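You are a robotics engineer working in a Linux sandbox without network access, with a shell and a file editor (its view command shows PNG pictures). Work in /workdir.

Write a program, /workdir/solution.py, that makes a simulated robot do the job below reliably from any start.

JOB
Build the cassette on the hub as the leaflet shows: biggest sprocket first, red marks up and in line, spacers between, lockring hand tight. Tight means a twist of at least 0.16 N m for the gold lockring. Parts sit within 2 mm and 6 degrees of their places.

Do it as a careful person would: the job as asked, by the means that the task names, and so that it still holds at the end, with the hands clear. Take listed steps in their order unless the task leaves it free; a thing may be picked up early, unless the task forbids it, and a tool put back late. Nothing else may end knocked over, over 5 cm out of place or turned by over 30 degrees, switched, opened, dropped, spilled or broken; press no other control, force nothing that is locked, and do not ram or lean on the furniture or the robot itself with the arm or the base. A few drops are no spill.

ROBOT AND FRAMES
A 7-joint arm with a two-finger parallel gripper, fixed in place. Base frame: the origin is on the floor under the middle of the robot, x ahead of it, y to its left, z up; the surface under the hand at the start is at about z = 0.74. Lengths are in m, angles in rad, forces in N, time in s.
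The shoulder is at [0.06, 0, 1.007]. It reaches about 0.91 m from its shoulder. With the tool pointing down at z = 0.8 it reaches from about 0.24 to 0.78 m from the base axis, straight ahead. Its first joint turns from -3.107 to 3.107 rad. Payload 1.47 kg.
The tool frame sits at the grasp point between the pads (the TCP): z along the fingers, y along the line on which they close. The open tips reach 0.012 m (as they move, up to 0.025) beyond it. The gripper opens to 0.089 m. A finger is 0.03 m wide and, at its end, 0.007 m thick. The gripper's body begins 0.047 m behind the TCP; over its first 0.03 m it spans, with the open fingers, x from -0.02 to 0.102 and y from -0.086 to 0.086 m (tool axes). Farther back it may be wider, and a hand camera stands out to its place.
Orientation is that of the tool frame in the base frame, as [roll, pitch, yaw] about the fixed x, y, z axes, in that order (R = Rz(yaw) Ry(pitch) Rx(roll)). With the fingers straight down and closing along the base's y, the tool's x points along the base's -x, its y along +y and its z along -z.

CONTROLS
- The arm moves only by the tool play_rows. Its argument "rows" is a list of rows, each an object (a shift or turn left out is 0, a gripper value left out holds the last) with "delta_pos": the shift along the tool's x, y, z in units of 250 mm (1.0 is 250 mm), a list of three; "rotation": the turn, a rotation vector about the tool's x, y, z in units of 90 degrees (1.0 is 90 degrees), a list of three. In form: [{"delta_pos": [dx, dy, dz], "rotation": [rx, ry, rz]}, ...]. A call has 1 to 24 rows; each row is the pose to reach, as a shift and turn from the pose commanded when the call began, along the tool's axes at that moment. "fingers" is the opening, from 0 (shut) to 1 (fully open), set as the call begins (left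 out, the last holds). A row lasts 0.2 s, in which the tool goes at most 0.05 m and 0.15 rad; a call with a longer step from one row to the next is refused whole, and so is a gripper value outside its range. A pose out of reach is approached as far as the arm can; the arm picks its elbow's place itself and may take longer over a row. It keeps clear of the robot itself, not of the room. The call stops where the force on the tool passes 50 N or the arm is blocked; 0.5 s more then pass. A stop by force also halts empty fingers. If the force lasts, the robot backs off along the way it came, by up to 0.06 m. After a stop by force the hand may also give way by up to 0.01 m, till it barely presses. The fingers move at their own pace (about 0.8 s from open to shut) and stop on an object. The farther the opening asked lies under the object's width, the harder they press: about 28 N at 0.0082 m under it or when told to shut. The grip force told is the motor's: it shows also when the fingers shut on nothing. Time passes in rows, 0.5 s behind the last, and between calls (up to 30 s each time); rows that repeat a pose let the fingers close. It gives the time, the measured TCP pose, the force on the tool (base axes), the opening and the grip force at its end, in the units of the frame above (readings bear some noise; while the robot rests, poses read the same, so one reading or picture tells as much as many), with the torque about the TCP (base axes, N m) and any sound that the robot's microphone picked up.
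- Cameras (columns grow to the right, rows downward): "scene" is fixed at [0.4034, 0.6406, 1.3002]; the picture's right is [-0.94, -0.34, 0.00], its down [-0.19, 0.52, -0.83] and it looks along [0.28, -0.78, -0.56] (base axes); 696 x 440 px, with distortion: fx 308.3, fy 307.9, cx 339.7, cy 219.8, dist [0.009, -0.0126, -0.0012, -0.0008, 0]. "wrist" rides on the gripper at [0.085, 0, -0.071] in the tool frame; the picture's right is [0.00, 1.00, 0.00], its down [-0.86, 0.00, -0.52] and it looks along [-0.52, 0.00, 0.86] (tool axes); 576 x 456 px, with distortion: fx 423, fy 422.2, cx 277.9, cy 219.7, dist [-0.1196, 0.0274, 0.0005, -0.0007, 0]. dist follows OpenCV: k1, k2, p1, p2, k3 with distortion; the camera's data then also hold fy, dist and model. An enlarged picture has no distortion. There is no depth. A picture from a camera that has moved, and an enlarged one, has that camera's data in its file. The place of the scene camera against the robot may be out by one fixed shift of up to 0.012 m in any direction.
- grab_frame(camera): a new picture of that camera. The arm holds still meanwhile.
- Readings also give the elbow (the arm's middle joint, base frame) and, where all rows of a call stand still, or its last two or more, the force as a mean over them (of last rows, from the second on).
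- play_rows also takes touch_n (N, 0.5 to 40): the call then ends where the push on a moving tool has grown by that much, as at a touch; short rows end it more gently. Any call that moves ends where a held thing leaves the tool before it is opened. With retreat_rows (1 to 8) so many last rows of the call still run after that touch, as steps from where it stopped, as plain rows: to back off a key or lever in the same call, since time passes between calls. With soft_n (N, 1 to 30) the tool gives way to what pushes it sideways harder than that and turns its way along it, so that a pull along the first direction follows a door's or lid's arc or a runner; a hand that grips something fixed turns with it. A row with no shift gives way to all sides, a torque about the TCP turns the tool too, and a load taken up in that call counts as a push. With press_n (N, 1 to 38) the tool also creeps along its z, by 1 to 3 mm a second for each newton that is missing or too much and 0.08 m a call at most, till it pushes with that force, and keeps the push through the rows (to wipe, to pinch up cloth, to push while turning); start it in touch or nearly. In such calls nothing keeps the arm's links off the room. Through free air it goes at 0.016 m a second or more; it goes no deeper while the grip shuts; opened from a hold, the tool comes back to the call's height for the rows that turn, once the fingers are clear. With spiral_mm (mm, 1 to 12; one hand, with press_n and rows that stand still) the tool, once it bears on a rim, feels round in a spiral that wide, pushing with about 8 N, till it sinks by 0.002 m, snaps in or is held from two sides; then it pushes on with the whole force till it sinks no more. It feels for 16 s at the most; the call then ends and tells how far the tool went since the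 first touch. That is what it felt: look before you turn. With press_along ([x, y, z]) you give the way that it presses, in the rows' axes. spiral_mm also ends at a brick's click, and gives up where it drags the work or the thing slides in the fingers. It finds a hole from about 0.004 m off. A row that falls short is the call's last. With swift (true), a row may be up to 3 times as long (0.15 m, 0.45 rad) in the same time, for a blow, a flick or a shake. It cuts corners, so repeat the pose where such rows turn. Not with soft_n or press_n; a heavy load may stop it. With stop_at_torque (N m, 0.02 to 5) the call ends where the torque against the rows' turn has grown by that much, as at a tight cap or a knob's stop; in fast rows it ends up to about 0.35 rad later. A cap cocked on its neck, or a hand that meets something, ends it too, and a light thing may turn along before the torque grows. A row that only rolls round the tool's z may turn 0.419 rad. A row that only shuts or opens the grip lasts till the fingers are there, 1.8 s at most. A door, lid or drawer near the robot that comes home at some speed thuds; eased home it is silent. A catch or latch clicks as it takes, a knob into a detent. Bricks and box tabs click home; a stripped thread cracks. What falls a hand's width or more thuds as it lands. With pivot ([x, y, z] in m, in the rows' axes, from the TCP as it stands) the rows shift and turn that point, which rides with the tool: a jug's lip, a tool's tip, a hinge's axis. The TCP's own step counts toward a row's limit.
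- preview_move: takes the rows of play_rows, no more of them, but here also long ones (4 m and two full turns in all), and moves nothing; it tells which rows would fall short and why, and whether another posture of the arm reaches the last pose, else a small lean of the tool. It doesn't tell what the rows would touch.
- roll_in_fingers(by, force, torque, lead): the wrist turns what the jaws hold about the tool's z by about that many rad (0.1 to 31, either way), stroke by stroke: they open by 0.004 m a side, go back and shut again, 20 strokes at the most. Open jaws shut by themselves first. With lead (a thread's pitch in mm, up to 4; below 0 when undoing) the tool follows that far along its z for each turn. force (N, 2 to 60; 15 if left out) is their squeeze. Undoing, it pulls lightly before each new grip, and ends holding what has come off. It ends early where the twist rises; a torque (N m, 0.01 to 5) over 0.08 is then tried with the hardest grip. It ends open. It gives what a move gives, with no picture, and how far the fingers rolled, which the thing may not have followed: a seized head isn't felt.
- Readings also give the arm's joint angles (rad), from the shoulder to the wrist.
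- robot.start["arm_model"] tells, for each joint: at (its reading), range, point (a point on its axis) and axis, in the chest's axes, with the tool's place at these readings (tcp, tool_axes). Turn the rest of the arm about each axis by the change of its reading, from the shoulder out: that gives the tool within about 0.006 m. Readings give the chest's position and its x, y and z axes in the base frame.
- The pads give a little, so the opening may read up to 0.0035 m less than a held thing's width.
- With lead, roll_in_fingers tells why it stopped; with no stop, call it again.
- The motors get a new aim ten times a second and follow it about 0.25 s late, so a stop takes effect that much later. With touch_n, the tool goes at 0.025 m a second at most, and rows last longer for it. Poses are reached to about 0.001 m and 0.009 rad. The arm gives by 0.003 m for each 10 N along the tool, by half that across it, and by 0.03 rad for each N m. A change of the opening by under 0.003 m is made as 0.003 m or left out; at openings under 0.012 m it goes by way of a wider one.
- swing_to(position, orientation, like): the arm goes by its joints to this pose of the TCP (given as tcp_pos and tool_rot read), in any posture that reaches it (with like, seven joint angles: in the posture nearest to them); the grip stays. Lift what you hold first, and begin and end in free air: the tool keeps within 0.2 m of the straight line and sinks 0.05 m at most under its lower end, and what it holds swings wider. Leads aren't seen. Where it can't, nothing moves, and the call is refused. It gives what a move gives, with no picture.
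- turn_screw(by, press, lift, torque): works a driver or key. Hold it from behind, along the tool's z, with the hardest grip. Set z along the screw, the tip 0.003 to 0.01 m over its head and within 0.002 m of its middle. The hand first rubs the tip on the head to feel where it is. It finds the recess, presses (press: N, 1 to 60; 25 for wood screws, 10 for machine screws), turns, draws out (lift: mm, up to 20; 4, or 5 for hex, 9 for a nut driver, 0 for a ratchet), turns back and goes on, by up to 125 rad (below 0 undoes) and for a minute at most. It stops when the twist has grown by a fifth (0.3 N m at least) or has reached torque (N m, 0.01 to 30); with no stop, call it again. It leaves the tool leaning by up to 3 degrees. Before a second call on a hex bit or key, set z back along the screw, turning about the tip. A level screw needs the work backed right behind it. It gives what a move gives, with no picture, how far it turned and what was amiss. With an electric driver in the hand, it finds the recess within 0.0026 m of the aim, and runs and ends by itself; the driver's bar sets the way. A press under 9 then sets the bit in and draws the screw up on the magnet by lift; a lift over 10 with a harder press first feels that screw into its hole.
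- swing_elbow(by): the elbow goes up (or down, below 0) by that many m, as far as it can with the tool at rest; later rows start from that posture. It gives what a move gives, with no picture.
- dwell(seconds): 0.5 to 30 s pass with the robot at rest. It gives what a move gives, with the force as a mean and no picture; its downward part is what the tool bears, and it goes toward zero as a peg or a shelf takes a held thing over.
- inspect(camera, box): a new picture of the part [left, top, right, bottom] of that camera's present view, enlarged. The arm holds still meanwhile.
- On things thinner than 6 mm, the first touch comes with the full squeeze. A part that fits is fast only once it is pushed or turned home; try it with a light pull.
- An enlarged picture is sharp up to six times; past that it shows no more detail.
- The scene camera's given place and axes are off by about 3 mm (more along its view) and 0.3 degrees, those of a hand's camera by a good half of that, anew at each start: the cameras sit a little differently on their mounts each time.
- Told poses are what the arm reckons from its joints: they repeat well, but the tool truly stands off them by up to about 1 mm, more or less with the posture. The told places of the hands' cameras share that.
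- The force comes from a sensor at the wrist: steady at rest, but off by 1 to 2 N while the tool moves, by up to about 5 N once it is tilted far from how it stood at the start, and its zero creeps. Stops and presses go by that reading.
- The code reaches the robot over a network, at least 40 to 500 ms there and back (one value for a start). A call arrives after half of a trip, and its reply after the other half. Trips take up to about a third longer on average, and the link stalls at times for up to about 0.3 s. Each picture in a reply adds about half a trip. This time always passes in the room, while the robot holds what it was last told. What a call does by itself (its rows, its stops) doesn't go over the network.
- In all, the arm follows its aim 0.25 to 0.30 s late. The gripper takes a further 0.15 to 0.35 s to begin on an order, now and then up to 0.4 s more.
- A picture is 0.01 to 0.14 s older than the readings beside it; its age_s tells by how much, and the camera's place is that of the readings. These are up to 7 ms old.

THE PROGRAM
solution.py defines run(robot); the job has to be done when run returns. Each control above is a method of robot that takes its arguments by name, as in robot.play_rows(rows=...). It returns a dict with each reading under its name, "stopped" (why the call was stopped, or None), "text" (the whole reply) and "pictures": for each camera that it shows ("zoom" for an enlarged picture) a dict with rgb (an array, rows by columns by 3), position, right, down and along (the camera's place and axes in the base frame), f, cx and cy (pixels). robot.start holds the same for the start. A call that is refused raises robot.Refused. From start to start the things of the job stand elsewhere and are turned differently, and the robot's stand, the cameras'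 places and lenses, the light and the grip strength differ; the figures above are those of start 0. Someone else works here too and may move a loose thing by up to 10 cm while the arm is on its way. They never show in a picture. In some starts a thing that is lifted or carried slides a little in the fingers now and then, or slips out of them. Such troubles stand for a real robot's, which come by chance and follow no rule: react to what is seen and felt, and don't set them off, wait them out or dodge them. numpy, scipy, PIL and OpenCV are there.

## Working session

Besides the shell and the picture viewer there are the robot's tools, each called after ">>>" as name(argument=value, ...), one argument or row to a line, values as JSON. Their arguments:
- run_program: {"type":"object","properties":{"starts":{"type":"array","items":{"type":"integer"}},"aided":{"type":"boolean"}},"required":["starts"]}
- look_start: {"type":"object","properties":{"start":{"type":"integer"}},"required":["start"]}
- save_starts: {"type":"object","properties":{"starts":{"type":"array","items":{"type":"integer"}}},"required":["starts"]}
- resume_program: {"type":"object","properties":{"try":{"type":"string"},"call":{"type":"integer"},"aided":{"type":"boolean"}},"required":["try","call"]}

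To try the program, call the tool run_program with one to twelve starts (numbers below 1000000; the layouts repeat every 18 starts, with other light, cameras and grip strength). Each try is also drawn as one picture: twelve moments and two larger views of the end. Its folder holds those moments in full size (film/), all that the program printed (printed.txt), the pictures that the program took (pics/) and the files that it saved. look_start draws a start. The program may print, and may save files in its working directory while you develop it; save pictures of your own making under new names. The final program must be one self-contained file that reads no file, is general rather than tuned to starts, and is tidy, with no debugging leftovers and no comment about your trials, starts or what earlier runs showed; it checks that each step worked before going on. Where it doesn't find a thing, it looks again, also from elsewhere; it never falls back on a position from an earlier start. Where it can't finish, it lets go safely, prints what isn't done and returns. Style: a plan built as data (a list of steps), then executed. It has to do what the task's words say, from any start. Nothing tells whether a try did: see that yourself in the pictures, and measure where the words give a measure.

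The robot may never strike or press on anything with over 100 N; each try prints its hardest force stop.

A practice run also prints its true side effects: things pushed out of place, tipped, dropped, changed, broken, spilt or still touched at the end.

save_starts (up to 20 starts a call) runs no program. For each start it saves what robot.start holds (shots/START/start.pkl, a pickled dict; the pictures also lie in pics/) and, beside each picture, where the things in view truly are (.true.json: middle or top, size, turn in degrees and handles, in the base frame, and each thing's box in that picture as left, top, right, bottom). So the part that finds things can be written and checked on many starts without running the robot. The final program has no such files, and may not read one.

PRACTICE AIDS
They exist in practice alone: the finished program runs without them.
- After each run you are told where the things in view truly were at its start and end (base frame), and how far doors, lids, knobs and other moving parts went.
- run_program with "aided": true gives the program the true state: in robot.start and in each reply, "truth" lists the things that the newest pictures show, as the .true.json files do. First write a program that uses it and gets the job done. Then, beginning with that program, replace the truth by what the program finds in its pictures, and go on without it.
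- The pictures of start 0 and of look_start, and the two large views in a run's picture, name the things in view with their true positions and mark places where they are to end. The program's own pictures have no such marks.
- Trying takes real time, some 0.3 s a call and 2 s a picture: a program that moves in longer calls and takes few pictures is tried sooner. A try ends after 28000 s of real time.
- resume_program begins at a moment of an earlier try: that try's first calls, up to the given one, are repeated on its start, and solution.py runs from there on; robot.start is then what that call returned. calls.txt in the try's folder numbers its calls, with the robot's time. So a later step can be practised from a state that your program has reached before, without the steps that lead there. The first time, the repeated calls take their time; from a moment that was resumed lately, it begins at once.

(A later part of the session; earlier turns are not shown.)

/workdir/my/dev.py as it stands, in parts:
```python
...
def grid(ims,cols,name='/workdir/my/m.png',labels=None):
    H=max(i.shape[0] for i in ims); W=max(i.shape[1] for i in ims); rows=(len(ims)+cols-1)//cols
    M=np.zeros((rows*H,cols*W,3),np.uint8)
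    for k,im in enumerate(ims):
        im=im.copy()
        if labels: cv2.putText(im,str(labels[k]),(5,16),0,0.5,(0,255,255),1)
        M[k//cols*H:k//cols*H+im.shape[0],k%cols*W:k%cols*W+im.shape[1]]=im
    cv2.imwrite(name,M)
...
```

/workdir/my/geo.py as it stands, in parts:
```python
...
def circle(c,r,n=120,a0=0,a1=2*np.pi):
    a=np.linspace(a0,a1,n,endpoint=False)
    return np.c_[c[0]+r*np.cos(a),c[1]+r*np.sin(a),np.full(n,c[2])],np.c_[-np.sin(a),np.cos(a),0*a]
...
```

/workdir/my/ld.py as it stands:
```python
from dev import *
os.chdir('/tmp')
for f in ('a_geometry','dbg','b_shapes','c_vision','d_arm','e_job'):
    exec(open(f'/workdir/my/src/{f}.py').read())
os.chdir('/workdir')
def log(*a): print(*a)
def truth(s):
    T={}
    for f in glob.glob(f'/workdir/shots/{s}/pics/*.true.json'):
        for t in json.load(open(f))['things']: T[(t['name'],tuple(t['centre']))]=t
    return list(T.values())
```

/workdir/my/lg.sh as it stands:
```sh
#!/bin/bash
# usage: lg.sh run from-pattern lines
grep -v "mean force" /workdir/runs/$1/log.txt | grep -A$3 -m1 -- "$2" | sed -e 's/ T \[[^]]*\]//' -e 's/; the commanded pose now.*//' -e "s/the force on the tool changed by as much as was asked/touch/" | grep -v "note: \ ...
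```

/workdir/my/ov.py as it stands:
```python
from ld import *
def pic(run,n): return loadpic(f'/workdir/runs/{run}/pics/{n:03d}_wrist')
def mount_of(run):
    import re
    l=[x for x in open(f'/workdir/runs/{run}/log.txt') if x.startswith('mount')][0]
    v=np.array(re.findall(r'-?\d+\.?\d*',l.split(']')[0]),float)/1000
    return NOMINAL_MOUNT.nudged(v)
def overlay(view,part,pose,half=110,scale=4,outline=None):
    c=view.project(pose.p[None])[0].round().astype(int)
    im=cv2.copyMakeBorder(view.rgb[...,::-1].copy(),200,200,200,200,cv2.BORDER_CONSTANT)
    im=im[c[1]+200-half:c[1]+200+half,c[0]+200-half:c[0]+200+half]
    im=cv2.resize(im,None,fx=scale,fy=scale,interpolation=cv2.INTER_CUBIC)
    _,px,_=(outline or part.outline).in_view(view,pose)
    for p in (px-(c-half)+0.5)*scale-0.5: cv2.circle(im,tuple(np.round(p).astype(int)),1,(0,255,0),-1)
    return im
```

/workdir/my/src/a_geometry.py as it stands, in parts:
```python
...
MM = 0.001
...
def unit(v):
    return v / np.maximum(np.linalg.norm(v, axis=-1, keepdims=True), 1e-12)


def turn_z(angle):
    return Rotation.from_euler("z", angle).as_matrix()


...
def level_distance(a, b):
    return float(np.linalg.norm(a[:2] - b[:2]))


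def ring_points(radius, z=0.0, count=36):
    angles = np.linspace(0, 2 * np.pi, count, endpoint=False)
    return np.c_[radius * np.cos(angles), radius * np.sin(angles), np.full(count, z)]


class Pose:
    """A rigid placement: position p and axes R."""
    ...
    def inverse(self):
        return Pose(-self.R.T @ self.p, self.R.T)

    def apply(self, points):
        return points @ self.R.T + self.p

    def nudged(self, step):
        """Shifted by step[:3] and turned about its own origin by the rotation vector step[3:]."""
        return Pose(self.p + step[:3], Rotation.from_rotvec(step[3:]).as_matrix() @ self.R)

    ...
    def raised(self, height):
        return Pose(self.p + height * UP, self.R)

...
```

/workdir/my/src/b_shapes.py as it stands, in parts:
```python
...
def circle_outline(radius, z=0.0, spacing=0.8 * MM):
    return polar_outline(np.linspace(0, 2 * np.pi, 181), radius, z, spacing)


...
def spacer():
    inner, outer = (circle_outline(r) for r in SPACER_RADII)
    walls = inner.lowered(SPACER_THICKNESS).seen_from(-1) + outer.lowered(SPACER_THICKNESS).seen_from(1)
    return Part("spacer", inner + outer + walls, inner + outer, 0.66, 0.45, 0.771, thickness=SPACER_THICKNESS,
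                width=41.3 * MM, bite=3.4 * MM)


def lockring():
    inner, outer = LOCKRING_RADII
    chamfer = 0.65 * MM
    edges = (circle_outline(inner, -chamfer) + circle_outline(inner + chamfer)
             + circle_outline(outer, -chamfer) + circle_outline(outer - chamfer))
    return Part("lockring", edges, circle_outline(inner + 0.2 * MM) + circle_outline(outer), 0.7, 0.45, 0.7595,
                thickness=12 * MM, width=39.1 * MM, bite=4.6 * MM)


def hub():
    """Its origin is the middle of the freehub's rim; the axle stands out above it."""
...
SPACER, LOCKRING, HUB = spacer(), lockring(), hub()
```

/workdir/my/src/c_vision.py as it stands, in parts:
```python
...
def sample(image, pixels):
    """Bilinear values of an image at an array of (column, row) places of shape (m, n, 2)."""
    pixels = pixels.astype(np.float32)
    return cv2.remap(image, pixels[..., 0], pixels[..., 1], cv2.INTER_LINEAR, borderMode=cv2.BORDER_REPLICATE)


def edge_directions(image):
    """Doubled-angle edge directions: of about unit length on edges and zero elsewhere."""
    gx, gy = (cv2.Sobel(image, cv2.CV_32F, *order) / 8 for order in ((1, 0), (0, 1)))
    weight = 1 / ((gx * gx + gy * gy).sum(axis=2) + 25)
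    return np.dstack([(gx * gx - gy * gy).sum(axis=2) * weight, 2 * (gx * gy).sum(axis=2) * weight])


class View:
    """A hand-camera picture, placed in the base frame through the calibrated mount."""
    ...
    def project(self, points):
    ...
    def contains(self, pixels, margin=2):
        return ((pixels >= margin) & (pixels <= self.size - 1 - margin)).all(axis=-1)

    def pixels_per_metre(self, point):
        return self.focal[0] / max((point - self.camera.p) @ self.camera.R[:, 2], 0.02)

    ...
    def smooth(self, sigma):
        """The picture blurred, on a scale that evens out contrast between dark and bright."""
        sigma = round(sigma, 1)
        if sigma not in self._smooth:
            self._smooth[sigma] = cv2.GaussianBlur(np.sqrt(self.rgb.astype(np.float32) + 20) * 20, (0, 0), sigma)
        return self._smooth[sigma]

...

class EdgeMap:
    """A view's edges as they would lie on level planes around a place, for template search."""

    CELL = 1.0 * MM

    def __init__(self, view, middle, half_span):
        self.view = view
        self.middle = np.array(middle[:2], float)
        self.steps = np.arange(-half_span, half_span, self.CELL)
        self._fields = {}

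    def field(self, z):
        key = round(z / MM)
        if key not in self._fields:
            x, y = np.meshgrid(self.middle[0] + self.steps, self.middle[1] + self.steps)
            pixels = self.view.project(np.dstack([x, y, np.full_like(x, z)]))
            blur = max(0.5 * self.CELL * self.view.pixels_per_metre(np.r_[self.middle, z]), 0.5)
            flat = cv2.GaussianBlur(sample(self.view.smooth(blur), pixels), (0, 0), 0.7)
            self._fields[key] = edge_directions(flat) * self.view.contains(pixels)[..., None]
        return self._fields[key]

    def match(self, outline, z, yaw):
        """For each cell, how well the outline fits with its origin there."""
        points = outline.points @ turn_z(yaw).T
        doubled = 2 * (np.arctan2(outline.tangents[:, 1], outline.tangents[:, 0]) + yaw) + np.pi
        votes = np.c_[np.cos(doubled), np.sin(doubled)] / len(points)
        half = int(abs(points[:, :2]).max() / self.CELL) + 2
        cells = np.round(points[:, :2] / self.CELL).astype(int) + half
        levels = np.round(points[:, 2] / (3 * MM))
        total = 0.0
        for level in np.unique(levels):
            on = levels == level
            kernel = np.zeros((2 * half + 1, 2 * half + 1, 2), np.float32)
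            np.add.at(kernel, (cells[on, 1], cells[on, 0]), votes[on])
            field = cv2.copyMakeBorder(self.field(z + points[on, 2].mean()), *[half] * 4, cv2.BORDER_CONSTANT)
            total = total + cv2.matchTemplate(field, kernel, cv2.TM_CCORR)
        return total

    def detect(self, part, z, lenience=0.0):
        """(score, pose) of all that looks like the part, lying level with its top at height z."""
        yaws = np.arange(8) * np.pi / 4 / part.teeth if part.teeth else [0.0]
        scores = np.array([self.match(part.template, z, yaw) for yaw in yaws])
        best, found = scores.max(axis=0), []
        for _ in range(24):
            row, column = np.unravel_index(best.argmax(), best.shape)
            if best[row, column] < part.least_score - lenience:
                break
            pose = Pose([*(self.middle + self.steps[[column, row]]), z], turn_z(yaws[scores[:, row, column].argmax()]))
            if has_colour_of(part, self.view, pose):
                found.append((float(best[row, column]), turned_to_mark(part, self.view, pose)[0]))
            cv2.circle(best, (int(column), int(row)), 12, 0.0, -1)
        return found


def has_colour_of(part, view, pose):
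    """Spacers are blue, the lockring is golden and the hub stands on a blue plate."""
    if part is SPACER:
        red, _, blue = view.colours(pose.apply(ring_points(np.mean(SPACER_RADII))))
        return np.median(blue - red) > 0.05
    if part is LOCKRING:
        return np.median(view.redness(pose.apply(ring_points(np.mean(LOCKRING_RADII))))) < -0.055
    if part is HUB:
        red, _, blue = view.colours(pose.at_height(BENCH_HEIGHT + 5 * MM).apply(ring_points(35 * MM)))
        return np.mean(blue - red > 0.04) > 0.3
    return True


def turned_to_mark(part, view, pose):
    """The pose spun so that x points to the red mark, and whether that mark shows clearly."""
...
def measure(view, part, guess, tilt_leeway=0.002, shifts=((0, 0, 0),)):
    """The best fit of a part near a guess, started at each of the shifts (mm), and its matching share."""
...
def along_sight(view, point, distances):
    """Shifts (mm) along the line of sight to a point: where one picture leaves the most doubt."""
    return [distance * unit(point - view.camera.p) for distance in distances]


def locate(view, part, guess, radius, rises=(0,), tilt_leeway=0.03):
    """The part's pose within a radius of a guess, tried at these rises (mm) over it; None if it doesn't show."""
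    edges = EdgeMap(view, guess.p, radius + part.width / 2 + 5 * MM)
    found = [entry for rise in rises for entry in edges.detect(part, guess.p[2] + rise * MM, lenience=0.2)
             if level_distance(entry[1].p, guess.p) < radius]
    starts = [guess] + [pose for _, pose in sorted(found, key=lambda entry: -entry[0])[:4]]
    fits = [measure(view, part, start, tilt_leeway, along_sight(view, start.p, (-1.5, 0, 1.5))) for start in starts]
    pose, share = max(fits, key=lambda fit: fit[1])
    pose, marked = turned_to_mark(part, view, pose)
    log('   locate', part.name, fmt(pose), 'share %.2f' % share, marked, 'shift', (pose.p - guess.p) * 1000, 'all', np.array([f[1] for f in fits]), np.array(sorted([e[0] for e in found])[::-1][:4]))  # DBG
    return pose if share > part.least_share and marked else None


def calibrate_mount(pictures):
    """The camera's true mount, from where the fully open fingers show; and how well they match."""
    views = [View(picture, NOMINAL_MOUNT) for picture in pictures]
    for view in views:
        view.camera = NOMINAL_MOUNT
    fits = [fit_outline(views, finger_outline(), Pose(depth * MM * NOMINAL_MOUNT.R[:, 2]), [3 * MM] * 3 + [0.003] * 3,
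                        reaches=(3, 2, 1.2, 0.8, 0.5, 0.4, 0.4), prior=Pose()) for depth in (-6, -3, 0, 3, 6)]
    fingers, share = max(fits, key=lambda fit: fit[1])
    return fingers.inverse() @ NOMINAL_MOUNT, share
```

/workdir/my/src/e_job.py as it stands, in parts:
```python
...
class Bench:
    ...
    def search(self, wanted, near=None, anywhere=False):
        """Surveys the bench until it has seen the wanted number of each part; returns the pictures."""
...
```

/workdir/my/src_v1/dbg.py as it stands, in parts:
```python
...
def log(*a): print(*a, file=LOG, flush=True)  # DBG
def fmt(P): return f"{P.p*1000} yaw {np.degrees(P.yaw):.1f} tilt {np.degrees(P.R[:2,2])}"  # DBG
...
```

View /tmp/m.png

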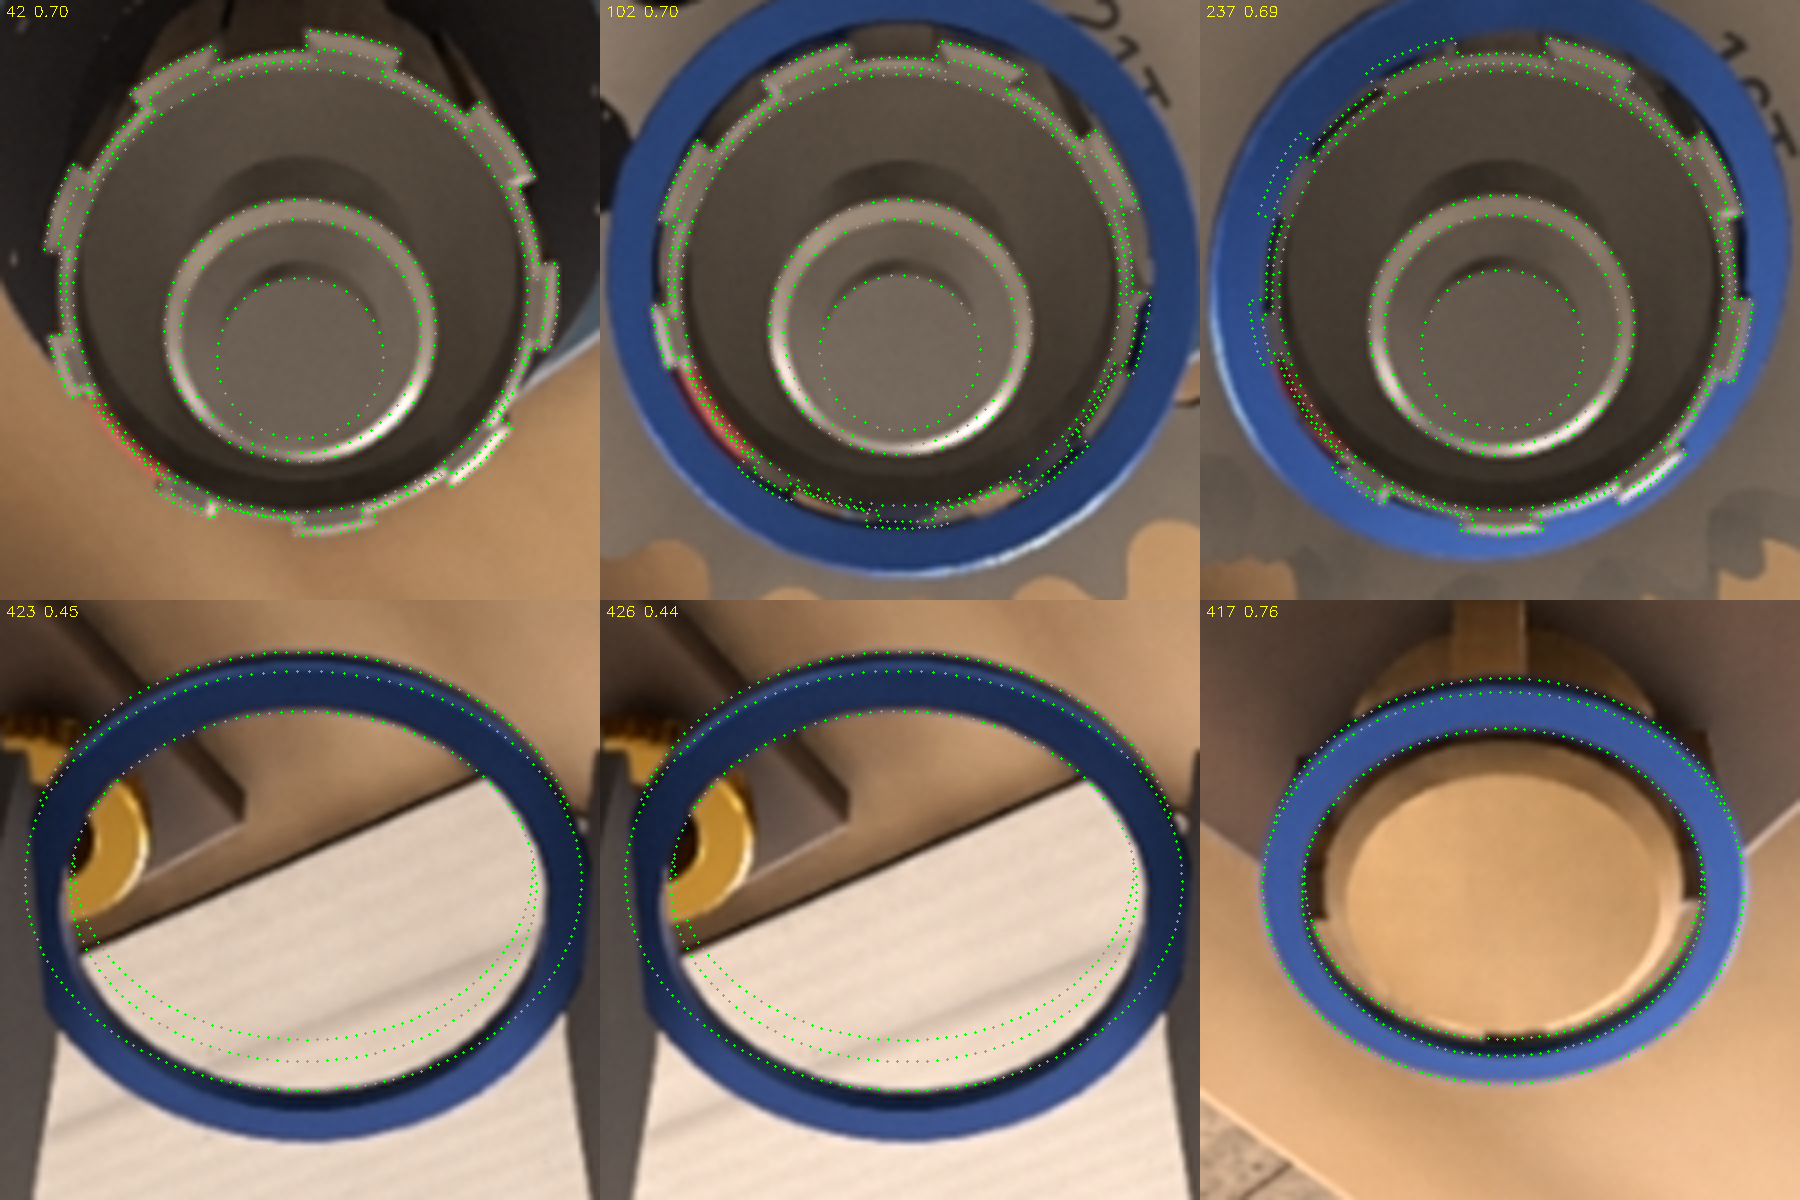

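```bash
cd /workdir; my/lg.sh 023_start0 "put on the 21" 150 | grep -vE "not arrived|above|down t|over t|grip t|sight t|hover t" | sed -e 's/ all \[.*//' -e 's/ t [0-9.]* p \[[^]]*\]//' | cut -c1-170
```

```text
===== put on the 21-tooth sprocket
  grip: cost 0.2 wrists -29 -86 lean 0 gap 41.0 dist 427 contact 3.2
   locate 21-tooth sprocket [324.81  23.82 776.24] yaw 162.5 tilt [-0.07 -0.15] share 0.96 True shift [ 0.54 -0.34 -0.26]
  grip: cost 0.2 wrists -29 -86 lean 0 gap 40.6 dist 427 contact 3.2
   hub [ 554.28 -336.89  859.69] yaw -178.9 tilt [ 0. -0.] share 0.36 moved [ 0.41 -0.51  0.6 ]
   locate 21-tooth sprocket [ 519.15 -379.71  886.8 ] yaw -179.9 tilt [ 0.23 -0.21] share 0.82 True shift [-0.56 -0.26  0.05]
   locate 21-tooth sprocket [ 554.29 -336.46  875.84] yaw -179.5 tilt [-0.15  0.19] share 0.85 True shift [-0.02  0.   -0.  ]
  off axis [ 0.03 -0.03  5.  ]
  insert -0.3 goal -33.4 seat -33.4 err [-0.41 -0.    0.   -3.1  -4.82  2.11] F [-0.1, 0.4, 0.2] w 0.0868 g 27.2 q [-0.88 -1.85]
   wiggle (5, 0.0004, 0.026)
  insert -16.0 goal -33.4 seat -33.4 err [-0.51 -1.7   0.15 -3.18  3.15 -6.92] F [-0.7, -2.5, 0.5] w 0.0868 g 27.7 q [-0.85 -1.85]
   wiggle (5, 0.0004, 0.026)
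  insert -31.7 goal -33.4 seat -33.4 err [-0.51 -1.4   0.15 -5.16  0.65 -2.89] F [-0.5, -3.2, 0.5] w 0.0868 g 27.6 q [-0.83 -1.86]
   wiggle (5, 0.0004, 0.026)
  insert -35.5 goal -33.4 seat -33.4 err [-0.71 -1.4   1.17 -3.92  2.21 -0.91] F [-1.7, -2.5, 3.9] w 0.0868 g 27.6 q [-0.82 -1.86]
   hub [ 553.55 -336.7   858.61] yaw -179.4 tilt [ 0. -0.] share 0.32 moved [-0.33 -0.32 -0.48]
  seated -31.4 expected -33.4 score 0.35 others 0.16
===== put on spacer 1
  grip: cost 1.9 wrists 89 -94 lean 0 gap 8.2 dist 128 contact 0.0
   locate spacer [ 432.29 -375.95  771.95] yaw -0.0 tilt [0.04 0.03] share 0.71 True shift [ 0.75 -3.54  0.95]
  grip: cost 1.2 wrists -12 -94 lean 0 gap 11.2 dist 128 contact 0.0
   hub [ 554.01 -336.5   860.11] yaw -179.5 tilt [0. 0.] share 0.34 moved [ 0.13 -0.12  1.03]
   locate spacer [ 526.77 -381.82  886.4 ] yaw 93.7 tilt [-0.    0.14] share 0.72 True shift [-0.96 -0.28 -0.92]
   locate spacer [ 554.55 -336.14  877.07] yaw 93.7 tilt [-0.48  0.05] share 0.76 True shift [0.13 0.23 0.35]
  off axis [-0.03  0.23  5.1 ]
  insert -0.4 goal -30.6 seat -31.0 err [ 0.14  0.01  0.   -2.57 -0.81 -2.27] F [-0.2, 0.2, -0.1] w 0.0408 g 27.8 q [-0.87 -1.97]
   wiggle (5, 0.0004, 0.026)
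  insert -3.2 goal -30.6 seat -31.0 err [-0.06 -1.09  1.41 -3.44 -0.3  -5.27] F [-1.8, -0.4, 4.7] w 0.0408 g 27.5 q [-0.86 -1.97]
   wiggle (5, 0.0004, 0.026)
  insert -3.8 goal -30.6 seat -31.0 err [-0.26 -1.29  1.44  0.88 -2.82 -7.27] F [-1.9, -0.4, 4.8] w 0.0408 g 27.4 q [-0.85 -1.97]
   wiggle (8, 0.0009000000000000001, 0.04)
  insert -4.8 goal -30.6 seat -31.0 err [ 0.44 -0.49  1.83 -1.71 -1.31 -1.27] F [-1.4, 0.7, 6.1] w 0.0408 g 27.6 q [-0.84 -1.96]
   wiggle (12, 0.0014, 0.05)
  insert -8.4 goal -30.6 seat -31.0 err [  0.24  -0.29   3.54   1.68   2.5  -10.32] F [-4.1, 4.2, 11.8] w 0.0408 g 26.5 q [-0.82 -1.95]
   wiggle (12, 0.0014, 0.05)
  insert -12.7 goal -30.6 seat -31.0 err [-0.06 -0.59  2.97  1.89 -1.1  -8.29] F [-4.2, 1.6, 9.9] w 0.0408 g 26.5 q [-0.8  -1.95]
   wiggle (12, 0.0014, 0.05)
  insert -17.6 goal -30.6 seat -31.0 err [ -0.06  -0.69   2.85  -2.93   0.57 -11.28] F [-4.3, 1.9, 9.5] w 0.0404 g 26.2 q [-0.79 -1.94]
   wiggle (12, 0.0014, 0.05)
  insert -22.6 goal -30.6 seat -31.0 err [  0.04  -0.59   3.27  -1.56   0.93 -10.29] F [-5.7, 4.5, 10.9] w 0.0404 g 25.2 q [-0.77 -1.94]
   wiggle (12, 0.0014, 0.05)
  insert -27.6 goal -30.6 seat -31.0 err [-0.16 -0.59  2.94 -4.95 -2.89 -8.24] F [-4.6, 2.5, 9.8] w 0.0404 g 25.5 q [-0.75 -1.94]
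   wiggle (12, 0.0014, 0.05)
  insert -32.2 goal -30.6 seat -31.0 err [-0.46 -0.59  3.15 -3.37 -6.13 -8.23] F [-6.2, 3.9, 10.5] w 0.0404 g 25.1 q [-0.73 -1.94]
   hub [ 553.99 -337.06  859.84] yaw -178.5 tilt [-0. -0.] share 0.43 moved [ 0.12 -0.67  0.76]
  seated -1.8 expected -31.0 score 0.75 others 0.65
===== put on the 19-tooth sprocket
  grip: cost 0.1 wrists -62 -93 lean 0 gap 38.0 dist 341 contact -3.3
   locate 19-tooth sprocket [319.8  -89.92 776.38] yaw 164.9 tilt [-0.06 -0.22] share 0.96 True shift [ 0.26 -0.51 -0.12]
  grip: cost 0.1 wrists -61 -93 lean 0 gap 37.0 dist 340 contact -3.3
   hub [ 553.84 -338.11  857.79] yaw -179.9 tilt [ 0.01 -0.  ] share 0.69 moved [-0.16 -1.06 -2.05]
   locate 19-tooth sprocket [ 525.13 -384.07  888.2 ] yaw -178.6 tilt [-0.38  0.09] share 0.82 True shift [-0.2  -0.51  0.05]
   locate 19-tooth sprocket [ 553.95 -338.05  874.3 ] yaw -179.8 tilt [ 0.21 -0.18] share 0.87 True shift [-0.03 -0.05 -0.03]
  off axis [0.27 0.54 5.01]
  insert -5.1 goal -29.2 seat -29.2 err [-0.01 -0.3   0.    3.68  1.69  1.18] F [0.2, 0.1, 0.6] w 0.0788 g 28.0 q [-0.78 -1.91]
   wiggle (5, 0.0004, 0.026)
  insert -17.8 goal -29.2 seat -29.2 err [-0.31 -0.1   0.18  0.34  3.86 -5.82] F [-2.4, -0.3, 0.6] w 0.0788 g 27.6 q [-0.77 -1.9 ]
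   wiggle (5, 0.0004, 0.026)
  insert -29.6 goal -29.2 seat -29.2 err [-0.51 -0.1   1.98  0.92  1.09  0.19] F [-5.6, 3.6, 6.6] w 0.0788 g 28.1 q [-0.75 -1.91]
   hub [ 553.84 -338.08  857.78] yaw -179.9 tilt [0. 0.] share 0.68 moved [ 0.    0.03 -0.01]
  seated -29.7 expected -29.2 score 0.55 others 0.22
===== put on spacer 2
  grip: cost 1.2 wrists -97 -94 lean 0 gap 8.5 dist 131 contact 0.0
   locate spacer [ 426.77 -311.41  771.31] yaw -0.0 tilt [-0.24 -0.28] share 0.70 True shift [ 1.22 -2.01  0.31]
  grip: cost 1.2 wrists -97 -94 lean 0 gap 8.9 dist 130 contact 0.0
   hub [ 553.77 -338.09  857.64] yaw -179.9 tilt [0. 0.] share 0.70 moved [-0.07 -0.01 -0.14]
   locate spacer [ 527.29 -383.53  886.37] yaw 0.0 tilt [ 0.45 -0.12] share 0.72 True shift [-0.33 -0.15 -0.54]
   locate spacer [ 552.95 -338.04  875.03] yaw 3.6 tilt [0.33 0.16] share 0.76 True shift [-0.01 -0.06 -0.09]
  off axis [0.41 0.4  5.54]
  insert -26.2 goal -26.3 seat -26.9 err [-0.03  0.07  0.    1.67 -1.78 -1.62] F [-0.8, -0.2, 0.6] w 0.0413 g 27.8 q [-0.73 -2.02]
   hub [ 553.66 -338.09  857.49] yaw -179.9 tilt [ 0. -0.] share 0.69 moved [-0.1   0.   -0.15]
  seated -22.6 expected -26.9 score 0.62 others 0.61
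===== put on the 17-tooth sprocket
  grip: cost 0.1 wrists -111 -87 lean 0 gap 29.8 dist 278 contact -3.3
   locate 17-tooth sprocket [ 316.45 -191.97  776.3 ] yaw -159.0 tilt [ 0.07 -0.12] share 0.98 True shift [-0.62  0.02 -0.2 ]
  grip: cost 0.1 wrists -111 -87 lean 0 gap 30.1 dist 279 contact -3.3
   hub [ 553.77 -337.97  857.69] yaw -179.8 tilt [-0.  0.] share 0.69 moved [0.11 0.11 0.2 ]
   locate 17-tooth sprocket [ 520.32 -381.76  884.96] yaw 179.8 tilt [ 0.28 -0.29] share 0.84 True shift [-0.48  0.15  0.27]
   locate 17-tooth sprocket [ 553.65 -337.83  873.91] yaw -179.7 tilt [ 0.27 -0.22] share 0.86 True shift [-0.05 -0.03 -0.03]
  off axis [-0.46 -0.01  4.14]
  insert -4.9 goal -24.7 seat -25.1 err [ 0.09 -0.28  0.    4.69  3.4   0.26] F [-0.2, 0.3, 0.1] w 0.0708 g 27.8 q [-0.79 -1.84]
   wiggle (5, 0.0004, 0.026)
  insert -24.9 goal -24.7 seat -25.1 err [-0.31 -0.38  1.47  3.89  3.99 -4.74] F [-1.9, 2.0, 4.9] w 0.0708 g 28.0 q [-0.77 -1.85]
   hub [ 553.78 -338.01  857.52] yaw -179.8 tilt [ 0. -0.] share 0.69 moved [ 0.01 -0.04 -0.16]
  seated -25.3 expected -25.1 score 0.45 others 0.21
===== put on spacer 3
  grip: cost 3.5 wrists -97 -94 lean 0 gap 7.3 dist 188 contact 0.0
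   locate spacer [ 369.26 -381.58  771.24] yaw 0.0 tilt [ 0.02 -0.27] share 0.62 True shift [-1.72 -1.45  0.24]
  grip: cost 1.9 wrists -147 -94 lean 0 gap 7.9 dist 190 contact 0.0
   hub [ 553.9  -337.88  857.64] yaw -179.8 tilt [ 0. -0.] share 0.69 moved [0.12 0.13 0.11]
   locate spacer [ 527.94 -382.68  885.91] yaw 0.0 tilt [ 0.27 -0.02] share 0.73 True shift [ 0.82 -0.22 -0.33]
   locate spacer [ 553.28 -338.24  875.47] yaw -36.1 tilt [0.5  0.27] share 0.71 True shift [-0.09 -0.01 -0.14]
  off axis [-0.12 -0.48  5.43]
  insert 1.2 goal -22.6 seat -22.7 err [-0.15 -0.43  0.   -0.72  0.48  2.73] F [-0.1, 0.8, -0.5] w 0.0413 g 27.8 q [-0.86 -1.36]
   wiggle (5, 0.0004, 0.026)
  insert -1.5 goal -22.6 seat -22.7 err [ 0.55  0.07  1.17  4.32 -0.57 -1.25] F [-0.3, 2.1, 3.9] w 0.0413 g 27.8 q [-0.85 -1.35]
   wiggle (5, 0.0004, 0.026)
  insert -1.6 goal -22.6 seat -22.7 err [ 0.45  0.07  1.5   6.04 -2.02 -8.24] F [-2.7, 4.2, 5.0] w 0.0413 g 27.8 q [-0.84 -1.34]
```

```bash
cd /workdir/my; python3 - <<'E'
def sub(path, old, new):
    s=open(path).read(); assert s.count(old)==1,(path,old,s.count(old)); open(path,'w').write(s.replace(old,new))
c='src/c_vision.py'
s=open(c).read()
i=s.index("class EdgeMap:"); j=s.index("def has_colour_of")
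s=s[:i]+'''class EdgeMap:
    """A view's edges as they would lie on planes parallel to a frame's xy plane, for template search."""

    CELL = 1.0 * MM

    def __init__(self, view, frame, half_span):
        self.view, self.frame = view, frame
        self.steps = np.arange(-half_span, half_span, self.CELL)
        self._fields = {}

    def field(self, rise):
        key = round(rise / MM)
        if key not in self._fields:
            x, y = np.meshgrid(self.steps, self.steps)
            pixels = self.view.project(self.frame.apply(np.dstack([x, y, np.full_like(x, rise)])))
            blur = max(0.5 * self.CELL * self.view.pixels_per_metre(self.frame.raised(rise).p), 0.5)
            flat = cv2.GaussianBlur(sample(self.view.smooth(blur), pixels), (0, 0), 0.7)
            self._fields[key] = edge_directions(flat) * self.view.contains(pixels)[..., None]
        return self._fields[key]

    def match(self, outline, rise, yaw):
        """For each cell, how well the outline fits with its origin there."""
        points = outline.points @ turn_z(yaw).T
        doubled = 2 * (np.arctan2(outline.tangents[:, 1], outline.tangents[:, 0]) + yaw) + np.pi
        votes = np.c_[np.cos(doubled), np.sin(doubled)] / len(points)
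        half = int(abs(points[:, :2]).max() / self.CELL) + 2
        cells = np.round(points[:, :2] / self.CELL).astype(int) + half
        levels = np.round(points[:, 2] / (3 * MM))
        total = 0.0
        for level in np.unique(levels):
            on = levels == level
            kernel = np.zeros((2 * half + 1, 2 * half + 1, 2), np.float32)
            np.add.at(kernel, (cells[on, 1], cells[on, 0]), votes[on])
            field = cv2.copyMakeBorder(self.field(rise + points[on, 2].mean()), *[half] * 4, cv2.BORDER_CONSTANT)
            total = total + cv2.matchTemplate(field, kernel, cv2.TM_CCORR)
        return total

    def detect(self, part, rise=0.0, lenience=0.0):
        """(score, pose) of all that looks like the part with its top this far over the frame's plane."""
        yaws = np.arange(8) * np.pi / 4 / part.teeth if part.teeth else [0.0]
        scores = np.array([self.match(part.template, rise, yaw) for yaw in yaws])
        best, found = scores.max(axis=0), []
        for _ in range(24):
            row, column = np.unravel_index(best.argmax(), best.shape)
            if best[row, column] < part.least_score - lenience:
                break
            pose = self.frame @ Pose([*self.steps[[column, row]], rise], turn_z(yaws[scores[:, row, column].argmax()]))
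            if has_colour_of(part, self.view, pose):
                found.append((float(best[row, column]), turned_to_mark(part, self.view, pose)[0]))
            cv2.circle(best, (int(column), int(row)), 12, 0.0, -1)
        return found


'''+s[j:]
i=s.index("def locate("); j=s.index("def calibrate_mount(")
s=s[:i]+'''def locate(view, part, guess, radius, rises=(-4, 0, 4), tilt_leeway=0.03):
    """The part's pose within a radius of a guess, or None if it doesn't show there.

    It is tried at these rises (mm) over the guess, and at ever greater tilts until it fits well.
    """
    pose, share = measure(view, part, guess, tilt_leeway)
    for tilt, count in ((0.0, 1), (0.17, 6), (0.34, 12)):
        found = []
        for axis in ring_points(tilt, count=count):
            edges = EdgeMap(view, guess.nudged(np.r_[0.0, 0.0, 0.0, axis]), radius + part.width / 2 + 5 * MM)
            found += [entry for rise in rises for entry in edges.detect(part, rise * MM, lenience=0.2)
                      if level_distance(entry[1].p, guess.p) < radius]
        fits = [measure(view, part, start, 0.08 if tilt else tilt_leeway, along_sight(view, start.p, (-1.5, 0, 1.5)))
                for _, start in sorted(found, key=lambda entry: -entry[0])[:4]]
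        pose, share = max([(pose, share)] + fits, key=lambda fit: fit[1])
        if share > part.least_share + 0.15:
            break
    pose, marked = turned_to_mark(part, view, pose)
    log('   locate', part.name, fmt(pose), 'share %.2f' % share, marked, 'shift', (pose.p - guess.p) * 1000, 'level', tilt)  # DBG
    return pose if share > part.least_share and marked else None


'''+s[j:]
open(c,'w').write(s)
sub('src/b_shapes.py','inner + outer, 0.66, 0.45,','inner + outer, 0.66, 0.5,')
sub('src/b_shapes.py','circle_outline(outer), 0.7, 0.45,','circle_outline(outer), 0.7, 0.5,')
E
cat > t2.py <<'E'
from ov import *
import time, pickle
run='023_start0'; M=mount_of(run)
ims=[];lab=[]
for n,g in ((423,[526.8,-385.2,886.3]),(426,[526.2,-384.4,886.7])):
    v=View(pic(run,n),M); t=time.time(); p=locate(v,SPACER,Pose(np.array(g)*MM),15*MM,(-3,0,3,6)); print(time.time()-t,(v.tool.inverse()@p).p*1000)
    ims.append(overlay(v,SPACER,p,half=75,scale=3)); lab.append(f'{n}')
for n in (102,237):
    v=View(pic(run,n),M); hub=Pose([0.5538,-0.338,0.858],turn_z(np.pi)); t=time.time(); p=locate(v,SPACER,hub,6*MM,(-6,-3,0,3,6)); print(time.time()-t)
    ims.append(overlay(v,SPACER,p,half=85,scale=3)); lab.append(f'{n}')
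grid(ims,4,'/tmp/m.png',lab)
# hub capture range
rng=np.random.default_rng(0)
SH={'one':[(0,0,0)],'six':[(0,0,0)]+list(2*np.eye(3))+list(-2*np.eye(3))}
for n in (42,102,237,423):
    v=View(pic(run,n),M); true,s0=measure(v,HUB,hub,shifts=[(x,y,z) for x in(-1.5,0,1.5) for y in (-1.5,0,1.5) for z in (-2,0,2)])
    SH['sight']=along_sight(v,hub.p,(-3,-1.5,0,1.5,3)); SH['both']=SH['sight']+[(2,0,0),(-2,0,0),(0,2,0),(0,-2,0)]
    res={k:0 for k in SH}
    for i in range(12):
        g=true.nudged(np.r_[unit(rng.normal(size=3))*3*MM,0,0,rng.normal()*0.015])
        for k,sh in SH.items():
            p,s=measure(v,HUB,g,shifts=sh); res[k]+=np.linalg.norm(p.p-true.p)<0.4*MM
    print(n,fmt(true),s0,res)
E
python3 t2.py
```

```text
   locate spacer [ 526.68 -384.54  887.29] yaw 0.1 tilt [4.23 7.38] share 0.60 True shift [-0.12  0.66  0.99] level 0.34
1.360180377960205 [ 0.02 -0.58 19.41]
   locate spacer [ 526.02 -383.75  887.72] yaw 0.1 tilt [4.23 7.36] share 0.61 True shift [-0.18  0.65  1.02] level 0.34
1.2157185077667236 [ 0.04 -0.58 19.38]
   locate spacer [ 553.87 -337.42  856.02] yaw -180.0 tilt [-1.15 13.3 ] share 0.73 True shift [ 0.07  0.58 -1.98] level 0.17
0.906181812286377
   locate spacer [ 555.96 -337.76  856.52] yaw -179.9 tilt [ 10.36 -11.2 ] share 0.65 True shift [ 2.16  0.24 -1.48] level 0.34
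1.4549195766448975
42 [ 553.75 -338.12  857.84] yaw -179.9 tilt [-0. -0.] 0.7035764455795288 {'one': np.int64(4), 'six': np.int64(11), 'sight': np.int64(4), 'both': np.int64(11)}
102 [ 553.83 -338.12  857.75] yaw 180.0 tilt [ 0. -0.] 0.702841579914093 {'one': np.int64(0), 'six': np.int64(8), 'sight': np.int64(1), 'both': np.int64(8)}
237 [ 555.28 -337.29  859.88] yaw 180.0 tilt [-0.01  0.  ] 0.6936731338500977 {'one': np.int64(3), 'six': np.int64(5), 'sight': np.int64(3), 'both': np.int64(5)}
423 [ 555.38 -337.23  859.55] yaw -179.7 tilt [0.   0.01] 0.6821349859237671 {'one': np.int64(3), 'six': np.int64(11), 'sight': np.int64(3), 'both': np.int64(10)}
```

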